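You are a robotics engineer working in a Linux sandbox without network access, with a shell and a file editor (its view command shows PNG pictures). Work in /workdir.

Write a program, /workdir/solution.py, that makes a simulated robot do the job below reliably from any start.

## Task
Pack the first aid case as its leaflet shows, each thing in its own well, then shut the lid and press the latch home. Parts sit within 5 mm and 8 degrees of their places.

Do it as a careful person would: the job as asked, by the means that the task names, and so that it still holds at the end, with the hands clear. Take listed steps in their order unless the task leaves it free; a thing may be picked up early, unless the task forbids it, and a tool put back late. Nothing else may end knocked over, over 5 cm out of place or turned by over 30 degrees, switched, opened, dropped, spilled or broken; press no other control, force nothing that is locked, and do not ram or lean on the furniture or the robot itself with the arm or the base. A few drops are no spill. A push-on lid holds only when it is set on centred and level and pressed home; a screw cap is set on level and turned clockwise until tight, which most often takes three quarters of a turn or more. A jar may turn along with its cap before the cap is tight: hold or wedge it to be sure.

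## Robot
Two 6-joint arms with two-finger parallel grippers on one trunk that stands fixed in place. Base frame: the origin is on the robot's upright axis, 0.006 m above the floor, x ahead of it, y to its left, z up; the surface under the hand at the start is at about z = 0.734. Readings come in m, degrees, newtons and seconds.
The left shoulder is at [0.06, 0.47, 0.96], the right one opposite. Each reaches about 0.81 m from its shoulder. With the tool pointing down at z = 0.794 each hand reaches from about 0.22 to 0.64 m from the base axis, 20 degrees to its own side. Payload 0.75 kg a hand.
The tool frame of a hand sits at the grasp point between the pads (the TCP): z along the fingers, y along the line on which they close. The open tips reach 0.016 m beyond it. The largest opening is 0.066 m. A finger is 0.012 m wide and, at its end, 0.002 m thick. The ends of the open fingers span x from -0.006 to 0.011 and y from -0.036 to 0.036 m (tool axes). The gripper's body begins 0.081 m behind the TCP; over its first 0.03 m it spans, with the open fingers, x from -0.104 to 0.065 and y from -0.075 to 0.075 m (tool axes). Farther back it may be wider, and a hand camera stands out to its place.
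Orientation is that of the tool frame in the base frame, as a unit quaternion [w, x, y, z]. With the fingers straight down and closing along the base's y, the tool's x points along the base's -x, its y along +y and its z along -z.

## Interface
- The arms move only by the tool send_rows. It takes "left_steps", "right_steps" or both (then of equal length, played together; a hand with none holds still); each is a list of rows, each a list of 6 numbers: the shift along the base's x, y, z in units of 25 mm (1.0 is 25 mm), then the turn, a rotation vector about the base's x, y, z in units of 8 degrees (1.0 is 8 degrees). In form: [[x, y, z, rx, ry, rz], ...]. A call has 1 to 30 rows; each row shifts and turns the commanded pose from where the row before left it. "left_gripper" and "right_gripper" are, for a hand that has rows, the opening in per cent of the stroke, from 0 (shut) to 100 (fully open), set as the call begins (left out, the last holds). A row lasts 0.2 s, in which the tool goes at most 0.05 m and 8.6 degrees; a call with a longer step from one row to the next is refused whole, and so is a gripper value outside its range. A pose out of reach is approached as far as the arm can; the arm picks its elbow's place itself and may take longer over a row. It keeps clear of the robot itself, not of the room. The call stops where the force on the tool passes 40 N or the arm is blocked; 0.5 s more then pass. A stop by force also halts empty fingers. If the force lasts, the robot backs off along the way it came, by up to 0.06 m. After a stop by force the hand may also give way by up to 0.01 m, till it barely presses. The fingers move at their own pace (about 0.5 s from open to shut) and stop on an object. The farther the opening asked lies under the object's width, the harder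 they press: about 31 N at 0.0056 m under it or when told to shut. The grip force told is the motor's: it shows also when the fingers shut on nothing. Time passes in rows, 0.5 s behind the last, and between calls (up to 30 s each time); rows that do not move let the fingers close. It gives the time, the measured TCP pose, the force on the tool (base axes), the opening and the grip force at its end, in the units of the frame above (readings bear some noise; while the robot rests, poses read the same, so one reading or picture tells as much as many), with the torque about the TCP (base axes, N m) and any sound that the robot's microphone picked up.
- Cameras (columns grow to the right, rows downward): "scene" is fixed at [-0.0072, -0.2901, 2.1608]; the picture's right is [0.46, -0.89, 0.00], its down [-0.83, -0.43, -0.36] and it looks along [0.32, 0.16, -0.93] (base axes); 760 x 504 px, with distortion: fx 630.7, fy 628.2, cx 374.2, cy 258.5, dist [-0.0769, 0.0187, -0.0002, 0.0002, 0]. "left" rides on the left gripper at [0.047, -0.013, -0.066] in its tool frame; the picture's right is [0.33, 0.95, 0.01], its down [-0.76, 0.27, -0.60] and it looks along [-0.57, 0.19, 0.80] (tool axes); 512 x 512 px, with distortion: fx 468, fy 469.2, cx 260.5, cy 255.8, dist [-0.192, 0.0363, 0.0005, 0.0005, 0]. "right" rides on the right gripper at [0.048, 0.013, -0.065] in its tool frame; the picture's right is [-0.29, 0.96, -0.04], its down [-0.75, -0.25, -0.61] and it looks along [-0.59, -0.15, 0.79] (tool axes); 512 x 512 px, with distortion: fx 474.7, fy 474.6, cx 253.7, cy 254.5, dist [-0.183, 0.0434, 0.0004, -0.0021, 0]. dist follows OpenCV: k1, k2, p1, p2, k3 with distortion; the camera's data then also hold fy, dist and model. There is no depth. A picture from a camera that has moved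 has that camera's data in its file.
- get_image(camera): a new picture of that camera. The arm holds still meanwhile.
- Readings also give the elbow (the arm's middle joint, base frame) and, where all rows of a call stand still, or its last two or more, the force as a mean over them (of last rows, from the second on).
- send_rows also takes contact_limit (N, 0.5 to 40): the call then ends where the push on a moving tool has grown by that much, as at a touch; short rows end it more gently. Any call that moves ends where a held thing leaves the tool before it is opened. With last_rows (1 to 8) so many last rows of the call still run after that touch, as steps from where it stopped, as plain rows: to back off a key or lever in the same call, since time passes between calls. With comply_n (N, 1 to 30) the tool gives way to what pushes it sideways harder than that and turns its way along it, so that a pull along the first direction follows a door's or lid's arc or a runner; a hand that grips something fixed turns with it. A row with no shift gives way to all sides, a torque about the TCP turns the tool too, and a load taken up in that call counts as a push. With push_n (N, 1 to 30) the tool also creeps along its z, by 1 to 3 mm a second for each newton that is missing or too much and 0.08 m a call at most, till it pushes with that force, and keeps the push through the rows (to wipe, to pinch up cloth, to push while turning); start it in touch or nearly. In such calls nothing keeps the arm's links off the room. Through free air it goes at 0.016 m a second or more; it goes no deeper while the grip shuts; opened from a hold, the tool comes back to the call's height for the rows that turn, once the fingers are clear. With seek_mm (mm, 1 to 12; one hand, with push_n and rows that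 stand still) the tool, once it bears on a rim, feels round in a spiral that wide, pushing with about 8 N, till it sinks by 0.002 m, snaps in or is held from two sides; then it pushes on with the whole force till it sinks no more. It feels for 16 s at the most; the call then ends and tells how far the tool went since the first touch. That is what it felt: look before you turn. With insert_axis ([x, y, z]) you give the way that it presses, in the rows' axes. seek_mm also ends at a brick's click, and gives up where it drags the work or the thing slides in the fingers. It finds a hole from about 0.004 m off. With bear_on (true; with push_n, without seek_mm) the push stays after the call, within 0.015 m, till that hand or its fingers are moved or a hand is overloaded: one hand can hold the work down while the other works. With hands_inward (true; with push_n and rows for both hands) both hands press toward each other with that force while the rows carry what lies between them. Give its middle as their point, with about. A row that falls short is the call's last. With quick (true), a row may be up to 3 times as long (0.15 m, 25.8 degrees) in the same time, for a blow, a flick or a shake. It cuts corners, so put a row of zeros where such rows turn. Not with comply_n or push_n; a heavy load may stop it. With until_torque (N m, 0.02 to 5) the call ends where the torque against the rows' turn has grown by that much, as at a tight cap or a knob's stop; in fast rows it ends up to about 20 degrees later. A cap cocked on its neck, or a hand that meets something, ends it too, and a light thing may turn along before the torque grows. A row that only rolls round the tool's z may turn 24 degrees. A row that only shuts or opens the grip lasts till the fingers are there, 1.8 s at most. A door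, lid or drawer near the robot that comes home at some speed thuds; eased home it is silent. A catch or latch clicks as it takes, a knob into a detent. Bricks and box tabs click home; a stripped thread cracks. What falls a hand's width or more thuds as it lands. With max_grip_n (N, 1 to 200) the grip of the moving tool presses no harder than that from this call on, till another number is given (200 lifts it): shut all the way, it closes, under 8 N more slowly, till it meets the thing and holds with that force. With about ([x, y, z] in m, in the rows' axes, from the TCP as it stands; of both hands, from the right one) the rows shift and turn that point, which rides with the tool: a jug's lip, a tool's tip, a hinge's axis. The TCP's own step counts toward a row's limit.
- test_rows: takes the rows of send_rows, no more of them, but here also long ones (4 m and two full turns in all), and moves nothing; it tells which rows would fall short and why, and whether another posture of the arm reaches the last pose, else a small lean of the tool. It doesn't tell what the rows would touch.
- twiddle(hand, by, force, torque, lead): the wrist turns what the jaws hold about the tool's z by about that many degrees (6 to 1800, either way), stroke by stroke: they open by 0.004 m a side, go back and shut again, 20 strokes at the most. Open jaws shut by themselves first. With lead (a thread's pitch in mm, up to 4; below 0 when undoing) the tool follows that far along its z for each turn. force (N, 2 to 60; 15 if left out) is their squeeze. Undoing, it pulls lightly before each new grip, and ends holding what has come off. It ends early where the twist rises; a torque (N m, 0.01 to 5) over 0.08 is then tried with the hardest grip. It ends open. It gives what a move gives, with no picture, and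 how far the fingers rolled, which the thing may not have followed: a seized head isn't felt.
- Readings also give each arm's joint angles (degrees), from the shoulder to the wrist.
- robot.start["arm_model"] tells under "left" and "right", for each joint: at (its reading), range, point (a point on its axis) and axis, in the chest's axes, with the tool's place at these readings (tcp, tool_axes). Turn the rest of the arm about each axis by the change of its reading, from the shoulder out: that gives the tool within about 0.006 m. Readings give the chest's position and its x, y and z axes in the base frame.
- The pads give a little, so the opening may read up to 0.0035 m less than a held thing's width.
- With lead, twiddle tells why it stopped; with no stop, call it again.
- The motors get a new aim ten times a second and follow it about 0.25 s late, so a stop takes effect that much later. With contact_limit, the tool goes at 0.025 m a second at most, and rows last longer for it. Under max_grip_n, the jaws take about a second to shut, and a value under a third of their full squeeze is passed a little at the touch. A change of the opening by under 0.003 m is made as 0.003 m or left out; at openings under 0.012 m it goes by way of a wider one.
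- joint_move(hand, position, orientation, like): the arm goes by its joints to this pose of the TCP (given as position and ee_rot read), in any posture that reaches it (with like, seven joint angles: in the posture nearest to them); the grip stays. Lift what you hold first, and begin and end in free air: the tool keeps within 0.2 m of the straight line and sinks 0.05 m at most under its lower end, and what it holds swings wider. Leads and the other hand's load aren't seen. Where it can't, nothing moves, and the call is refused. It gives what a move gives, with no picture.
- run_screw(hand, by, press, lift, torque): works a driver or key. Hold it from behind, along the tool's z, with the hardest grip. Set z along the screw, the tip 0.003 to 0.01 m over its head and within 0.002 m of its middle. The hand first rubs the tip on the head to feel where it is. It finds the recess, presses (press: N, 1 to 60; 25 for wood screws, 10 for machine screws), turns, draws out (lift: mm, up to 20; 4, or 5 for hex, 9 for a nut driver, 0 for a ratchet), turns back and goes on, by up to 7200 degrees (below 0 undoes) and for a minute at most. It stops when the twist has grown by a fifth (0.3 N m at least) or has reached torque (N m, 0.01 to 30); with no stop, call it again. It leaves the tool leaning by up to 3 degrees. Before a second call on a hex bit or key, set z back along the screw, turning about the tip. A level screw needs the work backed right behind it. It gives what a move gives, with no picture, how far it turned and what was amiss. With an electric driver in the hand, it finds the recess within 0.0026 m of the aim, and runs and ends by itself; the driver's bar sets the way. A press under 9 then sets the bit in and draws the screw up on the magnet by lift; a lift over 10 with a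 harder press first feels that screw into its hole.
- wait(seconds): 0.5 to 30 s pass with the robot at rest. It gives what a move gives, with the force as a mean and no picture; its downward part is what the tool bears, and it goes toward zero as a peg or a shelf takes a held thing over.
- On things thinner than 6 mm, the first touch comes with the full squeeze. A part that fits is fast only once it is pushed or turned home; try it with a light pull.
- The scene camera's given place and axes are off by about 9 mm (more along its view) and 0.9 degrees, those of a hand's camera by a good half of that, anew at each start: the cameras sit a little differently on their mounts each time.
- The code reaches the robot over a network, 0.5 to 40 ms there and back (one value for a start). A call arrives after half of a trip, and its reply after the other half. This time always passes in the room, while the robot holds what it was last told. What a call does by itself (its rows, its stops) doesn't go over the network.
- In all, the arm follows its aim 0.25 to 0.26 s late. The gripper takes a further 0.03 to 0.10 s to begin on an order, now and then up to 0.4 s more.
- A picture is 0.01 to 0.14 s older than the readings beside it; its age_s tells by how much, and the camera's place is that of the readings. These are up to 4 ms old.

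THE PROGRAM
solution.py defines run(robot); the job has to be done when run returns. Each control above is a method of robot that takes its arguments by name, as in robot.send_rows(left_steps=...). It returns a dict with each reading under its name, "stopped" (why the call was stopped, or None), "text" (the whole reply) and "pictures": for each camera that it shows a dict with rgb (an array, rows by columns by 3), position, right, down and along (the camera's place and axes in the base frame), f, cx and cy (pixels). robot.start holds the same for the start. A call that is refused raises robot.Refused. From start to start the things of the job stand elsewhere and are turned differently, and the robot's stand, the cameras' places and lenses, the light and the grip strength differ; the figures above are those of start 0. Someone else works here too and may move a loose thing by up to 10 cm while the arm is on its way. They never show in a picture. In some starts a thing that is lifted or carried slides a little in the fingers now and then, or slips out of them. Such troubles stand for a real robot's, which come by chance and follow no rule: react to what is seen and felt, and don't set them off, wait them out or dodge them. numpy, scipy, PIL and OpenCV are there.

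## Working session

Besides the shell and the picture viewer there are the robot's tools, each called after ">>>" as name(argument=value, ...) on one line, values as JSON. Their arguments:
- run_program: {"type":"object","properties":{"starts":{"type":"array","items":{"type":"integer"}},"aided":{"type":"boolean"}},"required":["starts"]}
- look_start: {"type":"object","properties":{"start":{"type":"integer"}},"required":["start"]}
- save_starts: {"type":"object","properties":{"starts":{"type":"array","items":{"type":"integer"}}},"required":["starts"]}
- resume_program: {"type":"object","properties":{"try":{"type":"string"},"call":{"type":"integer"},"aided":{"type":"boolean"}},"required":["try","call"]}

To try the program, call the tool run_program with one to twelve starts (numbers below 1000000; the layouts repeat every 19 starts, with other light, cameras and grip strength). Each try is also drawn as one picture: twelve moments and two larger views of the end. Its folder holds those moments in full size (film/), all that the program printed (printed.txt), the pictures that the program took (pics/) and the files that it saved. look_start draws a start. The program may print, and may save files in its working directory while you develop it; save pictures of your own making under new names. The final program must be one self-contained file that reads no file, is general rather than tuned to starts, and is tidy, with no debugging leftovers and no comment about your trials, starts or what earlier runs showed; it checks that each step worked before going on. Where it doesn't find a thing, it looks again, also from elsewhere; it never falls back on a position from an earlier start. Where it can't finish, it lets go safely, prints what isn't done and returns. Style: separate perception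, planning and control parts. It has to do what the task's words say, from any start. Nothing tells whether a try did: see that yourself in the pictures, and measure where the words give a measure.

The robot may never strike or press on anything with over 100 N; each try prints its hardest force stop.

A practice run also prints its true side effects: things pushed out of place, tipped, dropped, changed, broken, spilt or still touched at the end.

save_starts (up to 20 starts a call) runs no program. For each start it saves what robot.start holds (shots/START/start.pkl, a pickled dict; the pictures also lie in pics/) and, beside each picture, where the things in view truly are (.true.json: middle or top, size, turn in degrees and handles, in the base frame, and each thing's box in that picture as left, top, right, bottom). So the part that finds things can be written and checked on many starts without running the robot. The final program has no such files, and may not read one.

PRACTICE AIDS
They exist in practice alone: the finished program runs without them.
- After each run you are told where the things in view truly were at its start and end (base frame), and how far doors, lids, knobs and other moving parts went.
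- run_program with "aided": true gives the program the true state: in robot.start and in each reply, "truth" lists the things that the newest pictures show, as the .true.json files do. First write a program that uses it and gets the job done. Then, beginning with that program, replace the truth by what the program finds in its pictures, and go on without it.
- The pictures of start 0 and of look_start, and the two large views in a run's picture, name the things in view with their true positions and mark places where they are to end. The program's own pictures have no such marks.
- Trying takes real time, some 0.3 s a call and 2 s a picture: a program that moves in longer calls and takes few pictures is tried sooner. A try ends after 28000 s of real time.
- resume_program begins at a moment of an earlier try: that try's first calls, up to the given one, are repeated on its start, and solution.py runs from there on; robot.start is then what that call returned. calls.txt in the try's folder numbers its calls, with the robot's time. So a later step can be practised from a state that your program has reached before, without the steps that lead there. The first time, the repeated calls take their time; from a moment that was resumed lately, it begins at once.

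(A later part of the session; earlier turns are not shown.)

```bash
cd /workdir; cat src/35_world.py
```

```text
@dataclass(eq=False)
class Thing:
    kind: Kind
    slot: slice  # its six numbers in the world's state
    holder: object = None  # None on the table, else a hand or another thing
    anchor: np.ndarray = None  # pose in the holder, before the state's correction
    seat: Seat = None  # set once it is packed


@dataclass
class Stance:
    """What an arm reads: joint angles, the way each joint last moved, the gripper's opening."""
    q: np.ndarray
    sense: np.ndarray
    opening: float


@dataclass
class View:
    hand: str
    picture: Picture
    stances: dict
    classes: np.ndarray = None

    def cells(self, points):
        """Column and row in `classes` of points in the camera's frame."""
        cells = np.clip(self.picture.project(points) / 2 + 0.5, 0, self.picture.size // 2 - 1).astype(int)
        return cells[..., 0], cells[..., 1]


ARM_DOUBT = np.r_[np.array([1.5, 0.8, 0.8, 3.2, 1.5, 3.2]) * DEG,  # zero error of each joint
                  np.array([0.05, 0.05, 0.07, 0.15, 0.08, 0.15]) * DEG,  # its play
                  np.array([0.05, 0.05, 0.07, 0.12, 0.12, 0.15]) * DEG,  # its error of the moment
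                  [4 * MM] * 3, [0.4 * DEG] * 3]  # the camera on its mount
ZERO, PLAY, DRIFT, MOUNT = ({hand: slice(24 * h + 6 * k, 24 * h + 6 * k + 6) for h, hand in enumerate(HANDS)}
                            for k in range(4))
HEIGHT, SCALE = 48, 49


def doubt(x, y, z, about_x, about_y, about_z):
    return np.array([x * MM, y * MM, z * MM, about_x * DEG, about_y * DEG, about_z * DEG])


def read_tool(reply, hand):
    pose = shift(*reply[f"{hand}_position"])
    pose[:3, :3] = Rotation.from_quat(np.roll(reply[f"{hand}_ee_rot"], -1)).as_matrix()
    return pose


def read_camera(picture):
    pose = shift(*picture["position"])
    pose[:3, :3] = Rotation.from_matrix(np.array([picture[k] for k in ("right", "down", "along")]).T).as_matrix()
    return pose


def read_joints(reply, hand):
    """From the tool's pose, which is read more finely than the angles are."""
    return solve_joints(hand, read_tool(reply, hand))


class World:
    """A Kalman filter over the errors of arms and cameras, the table and the poses of all things."""

    def __init__(self, start):
        self.mounts = {hand: inverse(read_tool(start, hand)) @ read_camera(start["pictures"][hand]) for hand in HANDS}
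        self.stances = {hand: Stance(read_joints(start, hand), np.zeros(6), start[f"{hand}_width"]) for hand in HANDS}
        self.lenses = {hand: Picture(start["pictures"][hand]) for hand in HANDS}
        for hand, lens in self.lenses.items():
            border = cv2.erode(lens.valid.astype(np.uint8), np.ones((41, 41)), borderValue=0)
            lens.valid = (border > 0) & ~lens.fingers(self.mounts[hand], STROKE, 20)
        self.state = np.r_[np.zeros(48), 0.738, 0.98]
        self.covariance = np.diag(np.r_[ARM_DOUBT, ARM_DOUBT, 0.012, 0.04] ** 2)
        self.things = []
        self.lid, self.latch = 110 * DEG, 70 * DEG
        self.desk = shift(0.57, 0.02) @ turn(2, 4 * DEG)  # the middle of the table, at first with its walls as near as may be
        self.leaflet = None  # shape and pose
        self.unknown = 0.3  # how tall the things on the table may be that are not found yet

    @property
    def table(self):
        return self.state[HEIGHT]

    @property
    def scale(self):
        return self.state[SCALE]

    def all(self, kind):
        return [thing for thing in self.things if thing.kind is kind]

    def first(self, kind):
        return next(iter(self.all(kind)), None)

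    def zero(self, hand):
        return self.state[ZERO[hand]]

    def joints(self, hand, state=None, stances=None):
        state, stance = self.state if state is None else state, (stances or self.stances)[hand]
        return stance.q + state[..., ZERO[hand]] - stance.sense * state[..., PLAY[hand]] + state[..., DRIFT[hand]]

    def tool(self, hand, state=None, stances=None):
        return tool_pose(hand, self.joints(hand, state, stances))

    def mount(self, hand, state=None):
        return self.mounts[hand] @ to_pose((self.state if state is None else state)[..., MOUNT[hand]])

    def camera(self, view, state=None):
        return self.tool(view.hand, state, view.stances) @ self.mount(view.hand, state)

    def pose(self, thing, state=None, stances=None):
        state = self.state if state is None else state
        frame, stretch = self._holder_frame(thing.holder, state, stances)
        place = shift(*np.moveaxis(thing.anchor[:3, 3] * stretch, -1, 0))
        return frame @ place @ to_pose(state[..., thing.slot]) @ scaled(thing.anchor, 0)

    def _holder_frame(self, holder, state, stances):
        """The holder's pose, and how an offset from it grows with the size of the things."""
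        growth = state[..., SCALE, None] - 1
        if holder is None:
            return shift(z=state[..., HEIGHT]), 1 + growth * Z
        if holder in HANDS:
            return self.tool(holder, state, stances), 1 + 0 * growth
        return self.pose(holder, state, stances), 1 + growth

    def within(self, kind, pose):
        """A pose in the model of the case or the tray, taken to the base frame."""
        return self.pose(self.first(kind)) @ scaled(pose, self.scale)

    def holder_pose(self, seat):
        """The pose of the seat's holder, once that is packed itself."""
        if seat.holder is TRAY and not self.filled(TRAY_SEAT):
            return self.within(CASE, TRAY_SEAT.pose)
        return self.pose(self.first(seat.holder))

    def seat_pose(self, seat):
        return self.holder_pose(seat) @ scaled(seat.pose, self.scale)

    def filled(self, seat):
        return any(thing.seat is seat for thing in self.things)

    def load(self, hand):
        return next((thing for thing in self.things if thing.holder == hand), None)

    def in_hand(self, thing):
        return inverse(self.tool(thing.holder)) @ self.pose(thing)

    def points(self, thing, pose=None, most=150):
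        return carry(self.pose(thing) if pose is None else pose, thin_out(thing.kind.shape.skin, most) * self.scale)

    def covers(self):
        """Shape and pose of the lid and of the latch."""
        if not self.first(CASE):
            return []
        return [(LID, self.within(CASE, lid_pose(self.lid))), (LATCH, self.within(CASE, latch_pose(self.lid, self.latch)))]

    def solids(self, camera, without=(), stances=None):
        """All that can hide a thing from a camera, as shapes with poses in it, in model units."""
        stances = stances or self.stances
        placed = [(thing.kind.shape, self.pose(thing, None, stances)) for thing in self.things if thing not in without]
        placed += [(hand_shape(stances[hand].opening, self.scale), self.tool(hand, None, stances)) for hand in HANDS]
        return [(shape, scaled(inverse(camera) @ pose, 1 / self.scale)) for shape, pose in placed + self.covers()[1:]]

    def add(self, kind, pose, spread, holder=None):
        count = len(self.state)
        thing = Thing(kind, slice(count, count + 6))
        self.state, self.covariance = np.pad(self.state, (0, 6)), np.pad(self.covariance, (0, 6))
        self.things.append(thing)
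        self.put(thing, pose, spread, holder)
        return thing

    @contextmanager
    def supposing(self):
        """Whatever is added or learnt inside this block is forgotten after it."""
        before = self.state.copy(), self.covariance.copy(), list(self.things)
        yield
        self.state, self.covariance, self.things = before

    def uncertainty(self, quantity):
        """The covariance of something that depends on the state."""
        values = quantity(self.state + 1e-5 * np.eye(len(self.state) + 1)[:, 1:])
        slope = (values[1:] - values[0]) / 1e-5
        return slope.T @ self.covariance @ slope

    def missing(self):
        kinds = [CASE] + [seat.kind for seat in SEATS]
        for thing in self.things:
            kinds.remove(thing.kind)
        return kinds

    def put(self, thing, pose, spread, holder=None):
        """Believe afresh that the thing is at this pose; `spread` is along the holder's axes."""
        frame, stretch = self._holder_frame(holder, self.state, None)
        thing.holder, thing.anchor = holder, inverse(frame) @ pose
        thing.anchor[:3, 3] /= stretch
        self._fade(thing.slot, 0.0, np.zeros(6))
        self.loosen(thing, spread)

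    def loosen(self, thing, spread):
        """Allow that the thing has moved; one that is held turns about the pads."""
        root = np.diag(spread)
        if thing.holder in HANDS:
            root[:3, 3:] = np.cross(root[3:, 3:], thing.anchor[:3, 3] - PAD).T
        self.covariance[thing.slot, thing.slot] += root @ root.T

    def _fade(self, slot, kept, spread):
        self.state[slot] *= kept
        self.covariance[slot] *= kept
        self.covariance[:, slot] *= kept
        self.covariance[slot, slot] += np.diag((1 - kept ** 2) * spread ** 2)

    def move(self, hand, q, opening):
        """Take in new readings of an arm."""
        before = self.stances[hand]
        change = q - before.q
        self.stances = {**self.stances, hand: Stance(q, np.clip(before.sense + change / (0.2 * DEG), -1, 1), opening)}
        self.forget_drift(hand, np.exp(-np.linalg.norm(change) / (25 * DEG)))

    def forget_drift(self, hand, kept=0.0):
        self._fade(DRIFT[hand], kept, ARM_DOUBT[12:18])

    def seen_from(self, view, thing, state=None):
        """The thing's pose in the camera, in the units of its model."""
        state = self.state if state is None else state
        return scaled(inverse(self.camera(view, state)) @ self.pose(thing, state, view.stances), 1 / state[..., SCALE])

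    def _linearise(self, view, thing, about, state):
        nudged = state + 1e-5 * np.eye(len(state) + 1)[:, 1:]
        steps = to_step(inverse(about) @ self.seen_from(view, thing, nudged))
        return steps[0], (steps[1:] - steps[0]).T / 1e-5

    def match(self, view, thing):
        """Fit the thing's model to the picture, within what is believed of its pose."""
        believed = self.seen_from(view, thing)
        slope = self._linearise(view, thing, believed, self.state)[1]
        spread = np.linalg.cholesky(slope @ self.covariance @ slope.T + np.diag(MODEL_DOUBT ** 2))
        camera = self.camera(view)
        return fit_pose(view.picture, thing.kind.shape, believed, spread, self.solids(camera, [thing], view.stances), camera[2, :3])

    def absorb(self, view, thing, match):
        """Correct the state by a match."""
        damping = np.linalg.inv(np.eye(6) + match.normal * MODEL_DOUBT ** 2)
        normal, pull, state = damping @ match.normal, damping @ match.pull, self.state
        for _ in range(3):
            step, slope = self._linearise(view, thing, match.about, state)
            lever = self.covariance @ slope.T
            gain = lever @ np.linalg.inv(np.eye(6) + normal @ slope @ lever)
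            state = self.state + gain @ (pull - normal @ (step + slope @ (self.state - state)))
        shrink = gain @ normal @ lever.T
        self.state, self.covariance = state, self.covariance - (shrink + shrink.T) / 2


MODEL_DOUBT = doubt(0.25, 0.25, 0.25, 0.08, 0.08, 0.08)
```

```bash
cd /workdir; cat src/40_find.py
```

```text
# The tints that each colour takes: chroma and its spread, first when pale or shaded, then when full.
PALETTE = np.array([[(-0.09, -0.09, 0.030), (-0.12, -0.13, 0.040)], [(-0.02, -0.06, 0.035), (0.03, 0.07, 0.045)],
                    [(0.14, -0.11, 0.045), (0.11, -0.24, 0.050)], [(0.07, -0.45, 0.070), (0.16, -1.70, 0.120)],
                    [(0.04, 0.22, 0.060), (0.45, 0.80, 0.150)], [(-0.19, 0.01, 0.045), (-0.40, 0.25, 0.110)],
                    [(0.28, -0.28, 0.070), (0.55, -0.80, 0.150)], [(0.45, -0.03, 0.100), (1.30, -0.10, 0.200)],
                    [(-0.35, -0.24, 0.070), (-1.20, -0.60, 0.180)]], np.float32)
IS_TABLE, IS_WHITE, IS_BEIGE, IS_YELLOW, IS_PURPLE, IS_BLUE, IS_BROWN, IS_RED, IS_GREEN = range(9)


def palette_odds(tints):
    start, run = PALETTE[:, 0].T, (PALETTE[:, 1] - PALETTE[:, 0]).T
    red, blue = (tints[..., k, None] - start[k] for k in (0, 1))
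    part = np.clip((red * run[0] + blue * run[1]) / (run[0] ** 2 + run[1] ** 2), 0, 1)
    return np.exp(-0.5 * ((red - part * run[0]) ** 2 + (blue - part * run[1]) ** 2) / (start[2] + part * run[2]) ** 2)


def classify(picture):
    """For every second pixel, how well it passes for each colour of the palette (0 to 255)."""
    rgb, valid = picture.gain * cv2.blur(picture.raw, (3, 3))[::2, ::2], picture.valid[::2, ::2]
    light = np.log(rgb.max(-1) + 15)
    light -= np.percentile(light[valid], 50) if valid.any() else 0
    odds = palette_odds(chroma(rgb))
    odds /= np.maximum(odds.max(-1, keepdims=True), 0.03)
    odds[..., IS_WHITE] *= np.clip(2 * light + 2.3, 0, 1)
    return (255 * valid[..., None] * odds).astype(np.uint8)


def on_plane(camera, rays, height):
    """Where a camera's rays meet a level plane."""
    rays = rays @ camera[:3, :3].T
    return camera[:3, 3] + rays * (height - camera[2, 3]) / np.minimum(rays[..., 2:], -1e-3)


def climb(score, guesses, vary, rounds, random, families=1):
    """Improves the best guesses by ever smaller random changes; gives them with their scores."""
    for size in np.geomspace(1, 0.12, rounds):
        brood = np.concatenate([guesses[None], vary(guesses, size * random.normal(size=(400 // families, len(guesses), 6)))])
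        scores = score(brood.reshape((-1,) + guesses.shape[1:])).reshape(brood.shape[:2])
        guesses = brood[scores.argmax(0), np.arange(len(guesses))]
    return guesses, scores.max(0)


class Pattern:
    """Points on a shape with their colours, and points just around it that should lack them."""

    def __init__(self, kind, random):
        shape, rows = kind.shape, []
        for way in unit(random.normal(size=(150, 3)) + 2.5 * Z * (kind in (CASE, TRAY))):
            eye = shape.middle + way
            rays = shape.middle + random.uniform(-1, 1, (30, 3)) * shape.half - eye
            depth, normal, colour = shape.cast(eye, rays)
            rows.append(np.c_[eye + depth[:, None] * rays, normal, colour][np.isfinite(depth)])
        rows = np.vstack(rows)
        colours = palette_odds(chroma(rows[:, 6:])).argmax(1)
        share = np.bincount(colours)[colours] ** -0.7
        picks = random.choice(len(rows), 200 if kind is CASE else 90, False, share / share.sum())
        self.points, self.normals, self.colours = rows[picks, :3], rows[picks, 3:6], colours[picks]
        ways = unit(random.normal(size=(600, 3)))
        height = shape.skin[:500] @ ways.T
        outermost = (height > height.max(0) - 1.5 * MM) * random.uniform(size=height.shape)
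        picks = np.flatnonzero(outermost.any(1))[:90]
        self.ways = ways[outermost[picks].argmax(1)]
        self.halo, self.contrast = shape.skin[picks] + 5 * MM * self.ways, 0.1 if kind is CASE else 0.6

    def score(self, view, camera, poses, scale):
        """How well a picture bears out each of the poses."""
        poses = scaled(inverse(camera) @ poses, 1 / scale).astype(np.float32)
        towards = unit(inverse(poses)[:, :3, 3])
        u, v = view.cells(carry(poses, self.points.astype(np.float32)))
        facing = np.maximum(towards @ self.normals.T, 0)
        inside = (facing * view.classes[v, u, self.colours]).sum(1) / (facing.sum(1) + 1e-9)
        u, v = view.cells(carry(poses, self.halo.astype(np.float32)))
        grazing = np.exp(-(towards @ self.ways.T / 0.3) ** 2)
        outside = np.max([view.classes[v, u, colour] for colour in set(self.colours)], 0)
        return (inside - self.contrast * (grazing * outside).sum(1) / (grazing.sum(1) + 1e-9)) / 255


class Eyes:
    """Takes pictures with the hands' cameras and checks in them what the world believes."""

    def __init__(self, robot, world):
        self.robot, self.world = robot, world
        self.tints = {hand: np.zeros((100, 100)) for hand in HANDS}
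        self.gains = {hand: np.ones(3, np.float32) for hand in HANDS}

    def take(self, hand):
        world = self.world
        picture = Picture(self.robot.get_image(camera=hand)["pictures"][hand])
        picture.hide_fingers(world.mount(hand), world.stances[hand].opening)
        picture.gain = self.gains[hand]
        view = View(hand, picture, world.stances)
        if world.camera(view)[2, 3] > world.table + 0.33:
            self._balance(view)
        view.classes = classify(picture)
        return view

    def _balance(self, view):
        """Set the camera's colour gains so that the commonest tint on the table is the table's."""
        picture, camera = view.picture, self.world.camera(view)
        pixels = np.argwhere(picture.valid[::8, ::8])[:, ::-1] * 8
        spots = on_plane(camera, picture.rays(pixels), self.world.table)
        bare = trace(self.world.solids(camera), picture.rays(pixels), Z)[2] < 0
        u, v = pixels[bare & (np.abs(spots[:, 0] - 0.43) < 0.17) & (np.abs(spots[:, 1] + 0.1) < 0.45)].T
        self.tints[view.hand] += np.histogram2d(*chroma(cv2.blur(picture.rgb, (7, 7))[v, u]).T, 100, [(-0.6, 0.4)] * 2)[0]
        counts = cv2.GaussianBlur(self.tints[view.hand], (0, 0), 2.5)
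        if counts.sum() > 300:
            tint = np.array(np.unravel_index(counts.argmax(), counts.shape)) / 100 - 0.595
            self.gains[view.hand][[0, 2]] = np.exp(1.1 * (chroma(TABLE) - tint))

    def likeness(self, view, thing, pose):
        """The share of a thing, posed so in the camera, that is in view, and how well its colours agree."""
        shape, picture = thing.kind.shape, view.picture
        grid = np.mgrid[-0.9:1:0.3, -0.9:1:0.3, -0.9:1:0.3].reshape(3, -1).T
        points = carry(pose, shape.middle + grid * shape.half)
        rays = points / np.maximum(points[:, 2:], 1e-3)
        depth, _, colour = shape.cast(inverse(pose)[:3, 3], rays @ pose[:3, :3])
        others = self.world.solids(self.world.camera(view), [thing], view.stances)
        seen = (depth < trace(others, rays, Z)[0]) & picture.shows(picture.project(points))
        u, v = view.cells(points[seen])
        agreement = view.classes[v, u, palette_odds(chroma(colour[seen])).argmax(1)] / 255
        return seen.sum() / max(np.isfinite(depth).sum(), 1), agreement.sum() / max(seen.sum(), 1)

    def examine(self, view, thing):
        """The match of a thing in a view, or None if too little of it is in sight."""
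        if self.likeness(view, thing, self.world.seen_from(view, thing))[0] < 0.06:
            return None
        match = self.world.match(view, thing)
        if match is None or match.count < 25:
            return None
        match.share, match.colour = self.likeness(view, thing, match.pose)
        return match

    def confirm(self, view, thing):
        """Whether the view shows the thing where it is believed to be; None if it can't tell."""
        match = self.examine(view, thing)
        if match is None:
            return None
        if match.score > 0.28 and match.score * match.colour > 0.17 and match.surprise < 7:
            self.world.absorb(view, thing, match)
            return True
        return False if match.share > 0.3 else None

    def certain(self, view, thing):
        """Like `confirm`, but for a thing that may not be there at all."""
        match = self.examine(view, thing)
        if match is None or match.share < 0.6 or match.score < 0.36 or match.score * match.colour < 0.24:
            return False
        self.world.absorb(view, thing, match)
        return True

    def in_sight(self, view, points):
        camera, world = self.world.camera(view), self.world
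        local = carry(inverse(camera), points) / world.scale
        solids = world.solids(camera, (), view.stances)
        solids += [(shape, scaled(inverse(camera) @ pose, 1 / world.scale)) for shape, pose in world.covers()]
        clear = trace(solids, local / np.maximum(local[:, 2:], 1e-3), Z)[0] > local[:, 2] - 0.01
        return clear & view.picture.shows(view.picture.project(local)) & (local[:, 2] < 0.85)


class Finder:
    """Looks for the table, the leaflet and the things in views, without knowing where they are."""

    def __init__(self, world, eyes):
        self.world, self.eyes = world, eyes
        self.random = np.random.default_rng(0)
        self.patterns = {kind: Pattern(kind, self.random) for kind in [CASE] + [seat.kind for seat in SEATS]}

    def _bare(self, views, points):
        """How surely the views show the bare table at each point; 0.4 where none can tell."""
        world, total, count = self.world, 0.04, 0.1
        hiding = [(CASE_BULK, world.within(CASE, np.eye(4)))] + world.covers()
        for view in views:
            camera, shown = inverse(world.camera(view)), view.picture.valid[::2, ::2].astype(np.uint8)
            for shape, pose in hiding:
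                outline = np.column_stack(view.cells(carry(camera @ pose, shape.skin * world.scale)))
                cv2.fillConvexPoly(shown, cv2.convexHull(outline.astype(np.int32)), 0)
            u, v = view.cells(carry(camera, points))
            bare = (view.classes[v, u, IS_TABLE] > 200) & (view.classes[v, u, IS_WHITE] < 80)
            total, count = total + bare * shown[v, u], count + shown[v, u]
        return total / count

    def desk(self, views):
        """Fits the table's outline: bare table just inside it and none just outside."""
        run = np.linspace(-1, 1, 25)
        border = np.vstack([np.c_[run, 0 * run + k][:, ::order] for k in (-1, 1) for order in (1, -1)])
        rings = [border * (DESK + k * MM) for k in (-70, -35, -12, 12, 35, 70)]
        points, signs = np.pad(np.vstack(rings), ((0, 0), (0, 1))) + self.world.table * Z, np.repeat([1, -1], 300)

        def score(poses):
            return self._bare(views, carry(poses, points)) @ signs

        self.world.desk = climb(score, shift(0.57, -0.12)[None], lambda poses, noise: poses @ to_pose(noise * doubt(30, 80, 0, 0, 0, 4)),
                                9, self.random)[0][0]

    def leaflet(self, views):
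        """Fits the board by its place, turn and width: it hides the table, which shows all round it."""
        world = self.world
        along, up = np.linspace(-0.5, 0.5, 15), np.linspace(0, 0.35, 8)
        border = np.r_[np.c_[0 * along, along], np.c_[up, 0 * up + 0.5], np.c_[up, 0 * up - 0.5]]
        outward = np.repeat([(-1, 0), (0, 1), (0, -1)], (15, 8, 8), 0)
        rings = np.pad([border + k * outward for k in (-0.12, -0.05, -0.015, 0.015, 0.05, 0.12)], ((0, 0), (0, 0), (0, 1)))

        def pose(guesses):
            return shift(guesses[..., 0], guesses[..., 1], world.table + 4 * MM) @ turn(2, guesses[..., 2]) @ LEAFLET_LEAN

        def score(guesses):
            points = carry(pose(guesses), rings.reshape(-1, 3) * guesses[:, 3, None, None])
            return self._bare(views, points) @ np.repeat([-1, 1], 3 * len(border)) - ((guesses[:, 3] - 0.42) / 0.03) ** 2

        guesses = self.random.uniform([0.45, -0.75, -0.4, 0.42], [0.85, 0.45, 0.4, 0.42], (2500, 4))
        guesses = guesses[np.argsort(-score(guesses))[:4]]
        guesses, scores = climb(score, guesses, lambda g, noise: g + noise[..., :4] * [0.015, 0.025, 0.08, 0.02], 8, self.random, 4)
        best = guesses[scores.argmax()]
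        world.leaflet = leaflet_shape(best[3] + 0.012), pose(best)

    def _use_up(self, views, placed):
        """Strike from the views the colours that these shapes, with their poses and scales, account for."""
        for view in views:
            camera = inverse(self.world.camera(view))
            for shape, pose, scale in placed:
                pose = scaled(camera @ pose, 1 / scale)
                u, v = view.cells(carry(pose, shape.skin))
                cells = np.mgrid[u.min():u.max():2, v.min():v.max():2].reshape(2, -1).T
                depth, _, colour = shape.cast(inverse(pose)[:3, 3], view.picture.rays(2 * cells) @ pose[:3, :3])
                (u, v), colour = cells[np.isfinite(depth)].T, colour[np.isfinite(depth)]
                used = np.zeros_like(view.classes)
                used[v, u, palette_odds(chroma(colour)).argmax(1)] = 1
                view.classes[cv2.dilate(used, np.ones((3, 3))) > 0] = 0

    def _candidates(self, kind, views, tumbled):
        """The most promising poses of a kind, by its colours alone."""
        world, pattern, random = self.world, self.patterns[kind], self.random
        cameras = [world.camera(view) for view in views]
        key = np.bincount(pattern.colours, np.where(pattern.colours == IS_WHITE, 0.01, 1 + 9 * (pattern.colours == IS_YELLOW))).argmax()
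        rests = scaled(np.array(kind.rests), world.scale)
        seeds = [np.zeros((0, 4, 4))]
        for view, camera in zip(views, cameras):
            cells = np.argwhere(view.classes[..., key] > 150)[:, ::-1]
            spots = carry(inverse(world.desk), on_plane(camera, view.picture.rays(2 * cells), world.table + 0.05))
            cells = cells[np.all(np.abs(spots[:, :2]) < DESK, 1)]
            if len(cells) < 12:
                continue
            count = 1500
            poses = turn(2, random.uniform(0, 2 * np.pi, count)) @ rests[random.integers(-len(rests), len(rests), count).clip(0)]
            poses[:, 2, 3] += world.table
            if tumbled:
                poses = shift(z=random.uniform(0, 0.1, count)) @ poses @ to_pose(random.normal(size=(count, 6)) * doubt(0, 0, 0, 20, 20, 20))
            marks = carry(poses, random.choice(pattern.points[pattern.colours == key], (count, 1)) * world.scale)[:, 0]
            poses[:, :3, 3] += on_plane(camera, view.picture.rays(2 * random.choice(cells, count)), marks[:, 2:]) - marks
            seeds.append(poses[np.argsort(-pattern.score(view, camera, poses, world.scale))[:100]])

        def score(poses):
            scores = [pattern.score(view, camera, poses, world.scale) for view, camera in zip(views, cameras)]
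            return np.sort(scores, 0)[-3:].mean(0) - 0.1 * np.abs(np.abs(poses[:, 2, 2]) - abs(rests[0, 2, 2])) * (not tumbled)

        def vary(poses, noise):
            steps = noise * doubt(6, 6, 6 * tumbled, 15 * tumbled, 15 * tumbled, 15)
            return shift(*np.moveaxis(poses[:, :3, 3], -1, 0)) @ to_pose(steps) @ scaled(poses, 0)

        def distinct(poses, scores, most):
            chosen = []
            for pose in poses[np.argsort(-scores)[:(scores > 0.2).sum()]]:
                if len(chosen) < most and all(offset(kind, pose, other) > 0.02 for other in chosen):
                    chosen.append(pose)
            return np.array(chosen)

        seeds = np.concatenate(seeds)
        seeds = distinct(seeds, score(seeds), 14)
        return distinct(*climb(score, seeds, vary, 6 + 8 * tumbled, random, 12), 7) if len(seeds) else []

    def _try(self, kind, pose, views, spread):
        """How well the best views show the thing near this pose, and the pose that they give."""
        world, pattern = self.world, self.patterns[kind]
        with world.supposing():
            thing = world.add(kind, pose, spread)
            merits = [pattern.score(view, world.camera(view), pose[None], world.scale)[0] for view in views]
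            best, marks = [views[k] for k in np.argsort(merits)[:-4:-1]], []
            for view in best:
                world.forget_drift(view.hand)
                match = self.eyes.examine(view, thing)
                if match and match.score > 0.25 and match.share > 0.3:
                    world.absorb(view, thing, match)
                    marks.append(match.score * match.colour)
            usual = abs(abs(pose[2, 2]) - abs(kind.rests[0][2, 2])) < 0.5
            return sum(sorted(marks)[-2:]) / min(len(views), 2) * (1 if usual else 0.7), world.pose(thing)

    def things(self, kinds, views, spread, tumbled=False):
        """Adds to the world those of the kinds (one entry for each thing) that the views show."""
        world, wanted, found = self.world, list(kinds), []
        views = [View(view.hand, view.picture, view.stances, classify(view.picture)) for view in views]
        known = [(thing.kind.shape, world.pose(thing)) for thing in world.things] + world.covers()
        self._use_up(views, [(*pair, world.scale) for pair in known] + ([(*world.leaflet, 1)] if world.leaflet else []))
        trials = [(*self._try(kind, pose @ turn(2, spin), views, spread), kind) for kind in dict.fromkeys(kinds)
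                  for pose in self._candidates(kind, views, tumbled) for spin in (0, np.pi)[:1 + (kind is TRAY)]]
        self.trials = trials
        for mark, pose, kind in sorted(trials, key=lambda trial: -trial[0]):
            if mark > 0.2 and kind in wanted and not any(self._overlap(kind, pose, thing, tumbled) for thing in world.things):
                wanted.remove(kind)
                found.append(world.add(kind, pose, spread / 2))
        return found

    def _overlap(self, kind, pose, thing, tumbled):
        blocks = (CASE_BULK if thing.kind is CASE and not tumbled else thing.kind.shape).blocks
        core = kind.shape.middle + (kind.shape.skin[:100] - kind.shape.middle) * np.linspace(0, 0.7, 100)[:, None]
        points = carry(scaled(inverse(self.world.pose(thing)) @ pose, 1 / self.world.scale), core)
        return block_distance(points[:, None] - blocks[:, :3], blocks[:, 3:]).min() < -0.8 * MM


def offset(kind, a, b):
    """About how far a thing's outer parts move between two poses, apart from its symmetry."""
    return np.linalg.norm(a[:3, 3] - b[:3, 3]) + twist(kind, a, b) * kind.shape.reach


def twist(kind, a, b):
    """The angle between two poses of a thing, apart from its symmetry."""
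    turns = (inverse(a) @ b @ kind.symmetry)[:, :3, :3]
    return np.arccos(np.clip((turns[:, 2, 2] if kind.round else (np.trace(turns, 0, 1, 2) - 1) / 2).max(), -1, 1))
```

```bash
cd /workdir; cat src/60_control.py src/70_job.py
```

```text
# ==================================================================================================
# Control
# ==================================================================================================

SAG = np.array([0, 0.18, 0.04, 0.6, 0.3, 0]) * DEG  # for each N m of weight
FRICTION = np.array([0.16, 1.08, 0.3, 0.14, 0.18, 0.17]) * DEG


class Setback(Exception):
    """A step did not go as planned; the job takes stock and tries again."""


class Lost(Setback):
    def __init__(self, thing):
        super().__init__(f"the {thing.kind.name} is not where it should be")
        self.thing = thing


class Arm:
    """Moves one arm along joint paths, leading it by what its weight and friction will take."""

    def __init__(self, robot, world, hand):
        self.robot, self.world, self.hand = robot, world, hand
        self.reply = robot.start
        self.lead = np.zeros(6)
        self.command = self._command(world.stances[hand].q, self.lead)
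        self.learning = 1.0

    def _command(self, q, lead):
        return tool_pose(self.hand, q - SAG * weight_torques(self.hand, q) + FRICTION * lead)

    def _send(self, poses, **options):
        poses = np.concatenate([[self.command], poses])
        moves = np.diff(poses[:, :3, 3], axis=0) / 0.025
        turns = to_step(poses[1:] @ inverse(poses[:-1]))[:, 3:] / (8 * DEG)
        rows = np.c_[moves, turns].tolist()
        for first in range(0, len(rows), 30):
            self.reply = self.robot.send_rows(**{f"{self.hand}_steps": rows[first:first + 30]}, **options)
            for hand in HANDS:
                self.world.move(hand, read_joints(self.reply, hand), self.reply[f"{hand}_width"])
            if self.reply["stopped"]:
                self.command, self.learning = read_tool(self.reply, self.hand), 1.0
                raise Setback(self.reply["stopped"])
        self.command = poses[-1]

    def follow(self, legs, pace=0.04, learning=0.2, **options):
        """Go along legs (arrays of true joint angles), easing in and out of each."""
        rows, here = [], self.world.stances[self.hand].q
        state = self.world.state
        for leg in legs:
            way = np.vstack([here, leg - self.world.zero(self.hand) - state[DRIFT[self.hand]]])
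            way[1:] += np.clip((way[1:] - here) / (0.2 * DEG) + self.world.stances[self.hand].sense, -1, 1) * state[PLAY[self.hand]]
            rows += self._rows(way, pace)
            here = way[-1]
        self._send(self._limit([self.command] + rows), **options)
        miss = read_tool(self.reply, self.hand)[:3, 3] - tool_pose(self.hand, here)[:3, 3]
        if learning and np.linalg.norm(miss) < (0.03 if self.learning > 0.4 else 0.008):
            error = to_step(inverse(tool_pose(self.hand, here)) @ read_tool(self.reply, self.hand)) * [0, 0, 0, 1, 1, 1]
            gain, self.learning = max(learning, self.learning), self.learning / (1 + self.learning)
            self.command = shift(*gain * miss) @ self.command @ to_pose(gain * error)

    def _rows(self, way, pace):
        tools = tool_pose(self.hand, way)
        turning = np.linalg.norm(to_step(inverse(tools[:-1]) @ tools[1:])[:, 3:], axis=1)
        marks = np.r_[0, np.cumsum(np.maximum(travel(way[1:], way[:-1]) / pace, turning / (7 * DEG)) + 1e-6)]
        count = int(marks[-1]) + 3
        speed = np.minimum(np.minimum(np.arange(1, count + 1) / 2, np.arange(count, 0, -1) / 3), 1)
        at = np.r_[0, np.cumsum(speed)] / speed.sum() * marks[-1]
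        q = np.stack([np.interp(at, marks, column) for column in way.T], 1)
        leads = []
        for change in np.diff(q, axis=0):
            self.lead = np.clip(0.5 * self.lead + change * count / (0.08 * DEG), -1, 1)
            leads.append(self.lead)
        return list(self._command(q, np.array(leads[:1] + leads)))

    @staticmethod
    def _limit(poses):
        """The poses after the first, with more put in wherever a row would be too long."""
        result = []
        for a, b in zip(poses, poses[1:]):
            step = to_step(inverse(a) @ b)
            count = 1 + int(max(np.linalg.norm(step[:3]) / 0.049, np.linalg.norm(step[3:]) / (8.4 * DEG)))
            result += list(a @ to_pose(np.arange(1, count + 1)[:, None] / count * step))
        return result

    def grip(self, opening, squeeze=None):
        options = {f"{self.hand}_gripper": float(np.clip(100 * opening / STROKE, 0, 100))}
        if squeeze:
            options["max_grip_n"] = squeeze
        self._send([self.command], **options)
        return self.reply[f"{self.hand}_width"]



PARKED = np.array([14, -20, 85, 0, 110, 0]) * DEG
ON_TABLE, IN_GRIP = doubt(4, 4, 0.4, 0.3, 0.3, 6), doubt(1.5, 0.6, 1.5, 2, 3, 2)


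class Hands:
    """Moves the two arms about and looks at things with them."""

    def __init__(self, robot, world, motion, eyes):
        self.world, self.motion, self.eyes = world, motion, eyes
        self.arms = {hand: Arm(robot, world, hand) for hand in HANDS}

    def grip(self, hand, opening, squeeze=None):
        return self.arms[hand].grip(opening, squeeze)

    def slide(self, hand, tool, pace=0.02, **options):
        self.arms[hand].follow([self.motion.line(hand, self.world.tool(hand), tool)], pace, **options)

    def settle(self, hand, tool, within):
        """Go to a pose and correct what the joints' friction leaves over."""
        for _ in range(4):
            miss = self.world.tool(hand)[:3, 3] - tool[:3, 3]
            if np.linalg.norm(miss * [1, 1, 0.4]) < within:
                break
            self.slide(hand, tool, 0.01, learning=0.6)

    def go(self, hand, q):
        route = self.motion.route(hand, q)
        if route is None:
            raise Setback("no free way for the arm")
        self.arms[hand].follow([via[None] for via in route])

    def way_out(self, hand, tool, without=(), least=0.03):
        obstacles = Obstacles.around(self.world, without)
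        pose = self.motion.way_out(Body.now(self.world, hand), obstacles, tool, least)
        if pose is None:
            raise Setback("no room for the hand")
        return pose

    def withdraw(self, hand, without=()):
        tool = self.world.tool(hand)
        try:
            pose = self.way_out(hand, tool, without)
        except Setback:
            pose = shift(*0.1 * unit(Z - tool[:3, 2])) @ tool
        self.slide(hand, pose, 0.012)

    def park(self, hand):
        if travel(self.world.joints(hand), PARKED * MIRROR[hand]) > 0.05:
            self.go(hand, PARKED * MIRROR[hand])

    def look_at(self, hand, points, distance, least=0.0, **preferences):
        """A view of the points from a good place, or None if the hand can get to none."""
        if not self.world.load(hand) and self.world.stances[hand].opening < STROKE - 4 * MM:
            self.grip(hand, STROKE)
        for q, share in self.motion.viewpoints(hand, points, distance, **preferences)[:5]:
            if share > least and self.motion.route(hand, q):
                self.go(hand, q)
                return self.eyes.take(hand)
        return None


class Survey:
    """Finds out where everything is, and how the arms err."""

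    def __init__(self, world, hands, eyes):
        self.world, self.hands, self.eyes, self.finder = world, hands, eyes, Finder(world, eyes)

    def begin(self):
        world, views = self.world, []
        for hand in HANDS:
            self.hands.slide(hand, shift(z=max(1.15 - world.tool(hand)[2, 3], 0.01)) @ world.tool(hand))
        for hand in HANDS:
            self.hands.park(hand)
        area = np.mgrid[0.27:0.8:0.035, -0.78:0.6:0.035, 0:1].reshape(3, -1).T + (world.table + 0.015) * Z
        for view in self.sweep(area, views, 0.45, 14):
            if self.finder.things([CASE], [view], doubt(10, 10, 0.3, 0.1, 0.1, 5)):
                break
        else:
            raise Setback("the case is nowhere to be seen")
        world.loosen(world.first(CASE), doubt(40, 40, 0, 0, 0, 6))
        self.eyes.confirm(view, world.first(CASE))
        for hand in (view.hand, other_hand(view.hand)):
            views += self.calibrate(hand)
        list(self.sweep(area, views, 0.45, 8))
        self.finder.desk(views)
        self.finder.leaflet(views)
        world.unknown = 0.125
        self.search(views)
        world.unknown = 0.0

    def calibrate(self, hand):
        """Look at the case with the wrist turned in many ways."""
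        case, views, good = self.world.first(CASE), [], 0
        for roll in (0, 70, 140, -70, -140, -30, 30, 100, -100):
            near = np.array([45, 0, 70, 0, 90, roll]) * DEG * MIRROR[hand]
            view = self.hands.look_at(hand, self.world.points(case), 0.38, near=near, effort=1.0)
            if view:
                views.append(view)
                good += bool(self.eyes.confirm(view, case))
            if good == 5:
                break
        self.hands.park(hand)
        return views

    def sweep(self, area, views, distance, most):
        """Adds views, and yields them, till nearly all free points of the area are seen twice."""
        world = self.world
        if world.first(CASE):
            local = carry(scaled(inverse(world.within(CASE, np.eye(4))), 1), area)
            area = area[(block_distance(local - CASE_BULK.middle, CASE_BULK.blocks[0, 3:]) > 0.01) | (local[:, 2] > 0.04)]
        seen = sum((self.eyes.in_sight(view, area) for view in views), np.zeros(len(area)))
        for _ in range(most):
            wanted = np.vstack([area[seen < 2], area[seen < 1]])
            if len(wanted) < 0.03 * len(area) + 1:
                break
            left = wanted[:, 1] > -0.03
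            hand = HANDS[int(left.mean() < 0.5)]
            self.hands.park(other_hand(hand))
            view = self.hands.look_at(hand, wanted[left == (hand == "left")], distance, effort=0.05)
            if view:
                views.append(view)
                seen += self.eyes.in_sight(view, area)
                yield view

    def search(self, views):
        """Find all that is missing on the table, and make sure of each thing by a closer look."""
        world = self.world
        area = carry(shift(z=world.table + 0.015) @ world.desk, np.mgrid[-0.33:0.25:0.03, -0.58:0.59:0.03, 0:1].reshape(3, -1).T)
        behind = carry(inverse(world.leaflet[1]), area)
        area = area[(behind[:, 2] > 0) | (np.abs(behind[:, 1]) > world.leaflet[0].half[1])]
        for distance in (0.4, 0.33, 0.28, 0.28):
            self.make_sure(self.finder.things(world.missing(), views, ON_TABLE) if views else [])
            if not world.missing():
                return
            views = list(self.sweep(area, [], distance, 10))
        raise Setback("not found: " + ", ".join(kind.name for kind in world.missing()))

    def make_sure(self, things):
        world, waiting = self.world, sorted(things, key=lambda thing: self.world.pose(thing)[1, 3])
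        doubted = []
        while waiting:
            first = waiting[0]
            place = world.pose(first)[:3, 3]
            group = [thing for thing in waiting if np.linalg.norm(world.pose(thing)[:3, 3] - place) < 0.15 and first not in doubted]
            hand = HANDS[int(place[1] < 0)]
            self.hands.park(other_hand(hand))
            view = self.hands.look_at(hand, np.vstack([world.points(thing, most=20) for thing in group + [first]]), 0.26)
            if view:
                self.eyes.confirm(view, world.first(CASE))
                waiting = [thing for thing in waiting if not self.eyes.certain(view, thing)]
            if first in waiting and first in doubted:
                waiting.remove(first)
                world.things.remove(first)
            doubted.append(first)


class Packer:
    """Carries out single moves of things."""

    def __init__(self, world, hands, eyes, planner):
        self.world, self.hands, self.eyes, self.planner = world, hands, eyes, planner

    def review(self, view, thing):
        """Check the case and the loose things in a view; tells whether `thing` is where it should be."""
        world = self.world
        others = [other for other in world.things if other is not thing and (other.holder is None or other.kind is TRAY)]
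        for other in others:
            self.eyes.confirm(view, other)
        return self.eyes.confirm(view, thing)

    def pick(self, move):
        world, hands, hand, thing = self.world, self.hands, move.hand, move.thing
        hands.park(other_hand(hand))
        planned = world.pose(thing)
        world.loosen(thing, doubt(2, 2, 0, 0, 0, 2))
        view = hands.look_at(hand, world.points(thing), 0.13 + 1.5 * thing.kind.shape.reach,
                             near=solve_joints(hand, planned @ move.grip), effort=1.0, slant=(0, 60))
        if view and self.review(view, thing) is False:
            raise Lost(thing)
        obstacles = Obstacles.around(world, [thing, *move.nudged] * (move.width > 0.01))
        plays = np.array([24, 18, 12] if move.width > 0.01 and not move.nudged else [12]) * MM
        hands.grip(hand, hands.motion.opening(hand, obstacles, world.pose(thing) @ move.grip, move.width + plays))
        entry = hands.way_out(hand, world.pose(thing) @ move.grip, move.nudged, 0.04)
        hands.go(hand, solve_joints(hand, entry))
        back = unit(entry[:3, 3] - (world.pose(thing) @ move.grip)[:3, 3])
        hands.slide(hand, shift(*0.025 * back) @ world.pose(thing) @ move.grip, 0.012, learning=0.7)
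        if self.review(self.eyes.take(hand), thing) is False:
            raise Lost(thing)
        hands.settle(hand, world.pose(thing) @ move.grip, 1.3 * MM)
        width = hands.grip(hand, 0.0, thing.kind.squeeze)
        if not -7 * MM < width - move.width < 8 * MM:
            raise Setback(f"the grip on the {thing.kind.name} is {width / MM:.0f} mm wide")
        slip = to_step(inverse(world.tool(hand)) @ world.pose(thing) @ move.grip) * [1, 0, 1, 0, 1, 0]
        world.put(thing, world.tool(hand) @ to_pose(slip) @ inverse(move.grip), IN_GRIP, hand)
        thing.seat = None

    def inspect_load(self, hand):
        """Measure how the held thing sits in the fingers; tells how far it has shifted."""
        world, thing = self.world, self.world.load(hand)
        before, view = world.in_hand(thing), self.eyes.take(hand)
        for spread in (doubt(0.7, 0.2, 0.7, 0.4, 1.5, 0.4), doubt(5, 0.5, 5, 1.5, 8, 1.5)):
            world.loosen(thing, spread)
            if self.review(view, thing):
                break
        return offset(thing.kind, before, world.in_hand(thing))

    def witness(self, hand, seat):
        """Let the other hand look at the held thing, if the holding hand's own camera can't place it."""
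        world, thing, other = self.world, self.world.load(hand), other_hand(hand)
        foot = inverse(world.pose(thing))[:3, :3] @ Z * -seat.kind.rests[seat.rest][2, 3]
        spread = world.uncertainty(lambda state: carry(inverse(world.pose(world.first(seat.holder), state)) @ world.pose(thing, state), foot[None])[:, 0, :2])
        if np.sqrt(np.trace(spread)) > 0.7 * MM:
            points = np.vstack([world.points(thing, most=50), world.points(world.first(CASE), most=15)])
            view = self.hands.look_at(other, points, 0.22, 0.1, slant=(25, 75), rises=(-0.05, 0.0, 0.05), effort=0.05)
            if view:
                self.review(view, thing)

    def place(self, move):
        world, hands, hand, thing, goal = self.world, self.hands, move.hand, move.thing, move.goal
        seat = goal if isinstance(goal, Seat) else None

        def holder():
            return world.holder_pose(seat) if seat else shift(z=world.table)

        def aim(lift):
            return shift(z=lift) @ holder() @ target @ inverse(world.in_hand(thing))

        hands.withdraw(hand, move.nudged)
        self.inspect_load(hand)
        for attempt in range(5):
            pose = self.planner.placing(thing, move.width, goal)
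            if pose is None:
                raise Setback(f"the {thing.kind.name} sits badly in the fingers")
            target, lift = inverse(holder()) @ pose, 0.012
            if seat:
                bottom = world.points(thing, world.seat_pose(seat))[:, 2].min()
                lift = max(bottom + seat.depth * MM * world.scale - world.points(thing, pose)[:, 2].min() + 0.006, 0.0)
            hands.park(other_hand(hand))
            hands.go(hand, solve_joints(hand, hands.way_out(hand, aim(lift), least=0.02)))
            if self.inspect_load(hand) > 3 * MM and attempt < 2:
                continue
            entry = world.tool(hand)[:3, 3] - aim(lift)[:3, 3]
            for part in (0.8, 0.3, 0.0)[int(np.linalg.norm(entry) < 0.05):]:
                hands.slide(hand, shift(*part * entry * [part, part, 1]) @ aim(lift), 0.012, learning=0.7)
            if seat:
                self.inspect_load(hand)
                self.witness(hand, seat)
                hands.settle(hand, aim(lift), 0.8 * MM)
            if self.lower(hand, aim, lift):
                break
            hands.slide(hand, aim(lift), 0.01)
            hands.park(other_hand(hand))
            hands.withdraw(hand)
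        else:
            raise Setback(f"the {thing.kind.name} won't go in")
        self.let_go(move, seat)

    def lower(self, hand, aim, lift):
        """Lower the held thing by stages; tells whether it went all the way."""
        for height in [lift - 0.02] * int(lift > 0.028) + [0.0]:
            self.hands.slide(hand, aim(height), 0.006, learning=0.0)
            if self.world.tool(hand)[2, 3] - aim(height)[2, 3] > 5 * MM:
                return False
        return True

    def let_go(self, move, seat):
        world, hands, hand, thing = self.world, self.hands, move.hand, move.thing
        pose = world.pose(thing)
        hands.grip(hand, hands.motion.opening(hand, Obstacles.around(world), world.tool(hand), move.width + np.array([16, 12, 8, 5]) * MM))
        ideal = (world.seat_pose(seat) if seat else move.goal) @ thing.kind.symmetry
        ideal = ideal[np.argmin(np.linalg.norm(ideal - pose, axis=(1, 2)))]
        world.put(thing, ideal, doubt(2.5, 2.5, 2.5, 3, 3, 3) if seat else ON_TABLE, seat and world.first(seat.holder))
        hands.park(other_hand(hand))
        hands.withdraw(hand, [thing])

    def verify(self, move):
        world, thing, seat = self.world, move.thing, move.goal
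        for _ in range(2):
            view = self.hands.look_at(move.hand, world.points(thing), 0.15 + 1.5 * thing.kind.shape.reach, slant=(0, 35))
            if view and self.review(view, thing):
                break
        else:
            raise Lost(thing)
        if isinstance(seat, Seat):
            pose, ideal = world.pose(thing), world.seat_pose(seat)
            if np.linalg.norm(pose[:3, 3] - ideal[:3, 3]) > 4.5 * MM or twist(thing.kind, pose, ideal) > 7 * DEG:
                raise Setback(f"the {thing.kind.name} sits askew")
            thing.seat = seat

    def carry_out(self, move):
        self.pick(move)
        self.place(move)
        self.verify(move)


class Job:
    def __init__(self, robot):
        self.world = world = World(robot.start)
        motion, eyes = MotionPlanner(world), Eyes(robot, world)
        self.planner, self.hands = PackingPlanner(world, motion), Hands(robot, world, motion, eyes)
        self.survey, self.packer = Survey(world, self.hands, eyes), Packer(world, self.hands, eyes, self.planner)
```

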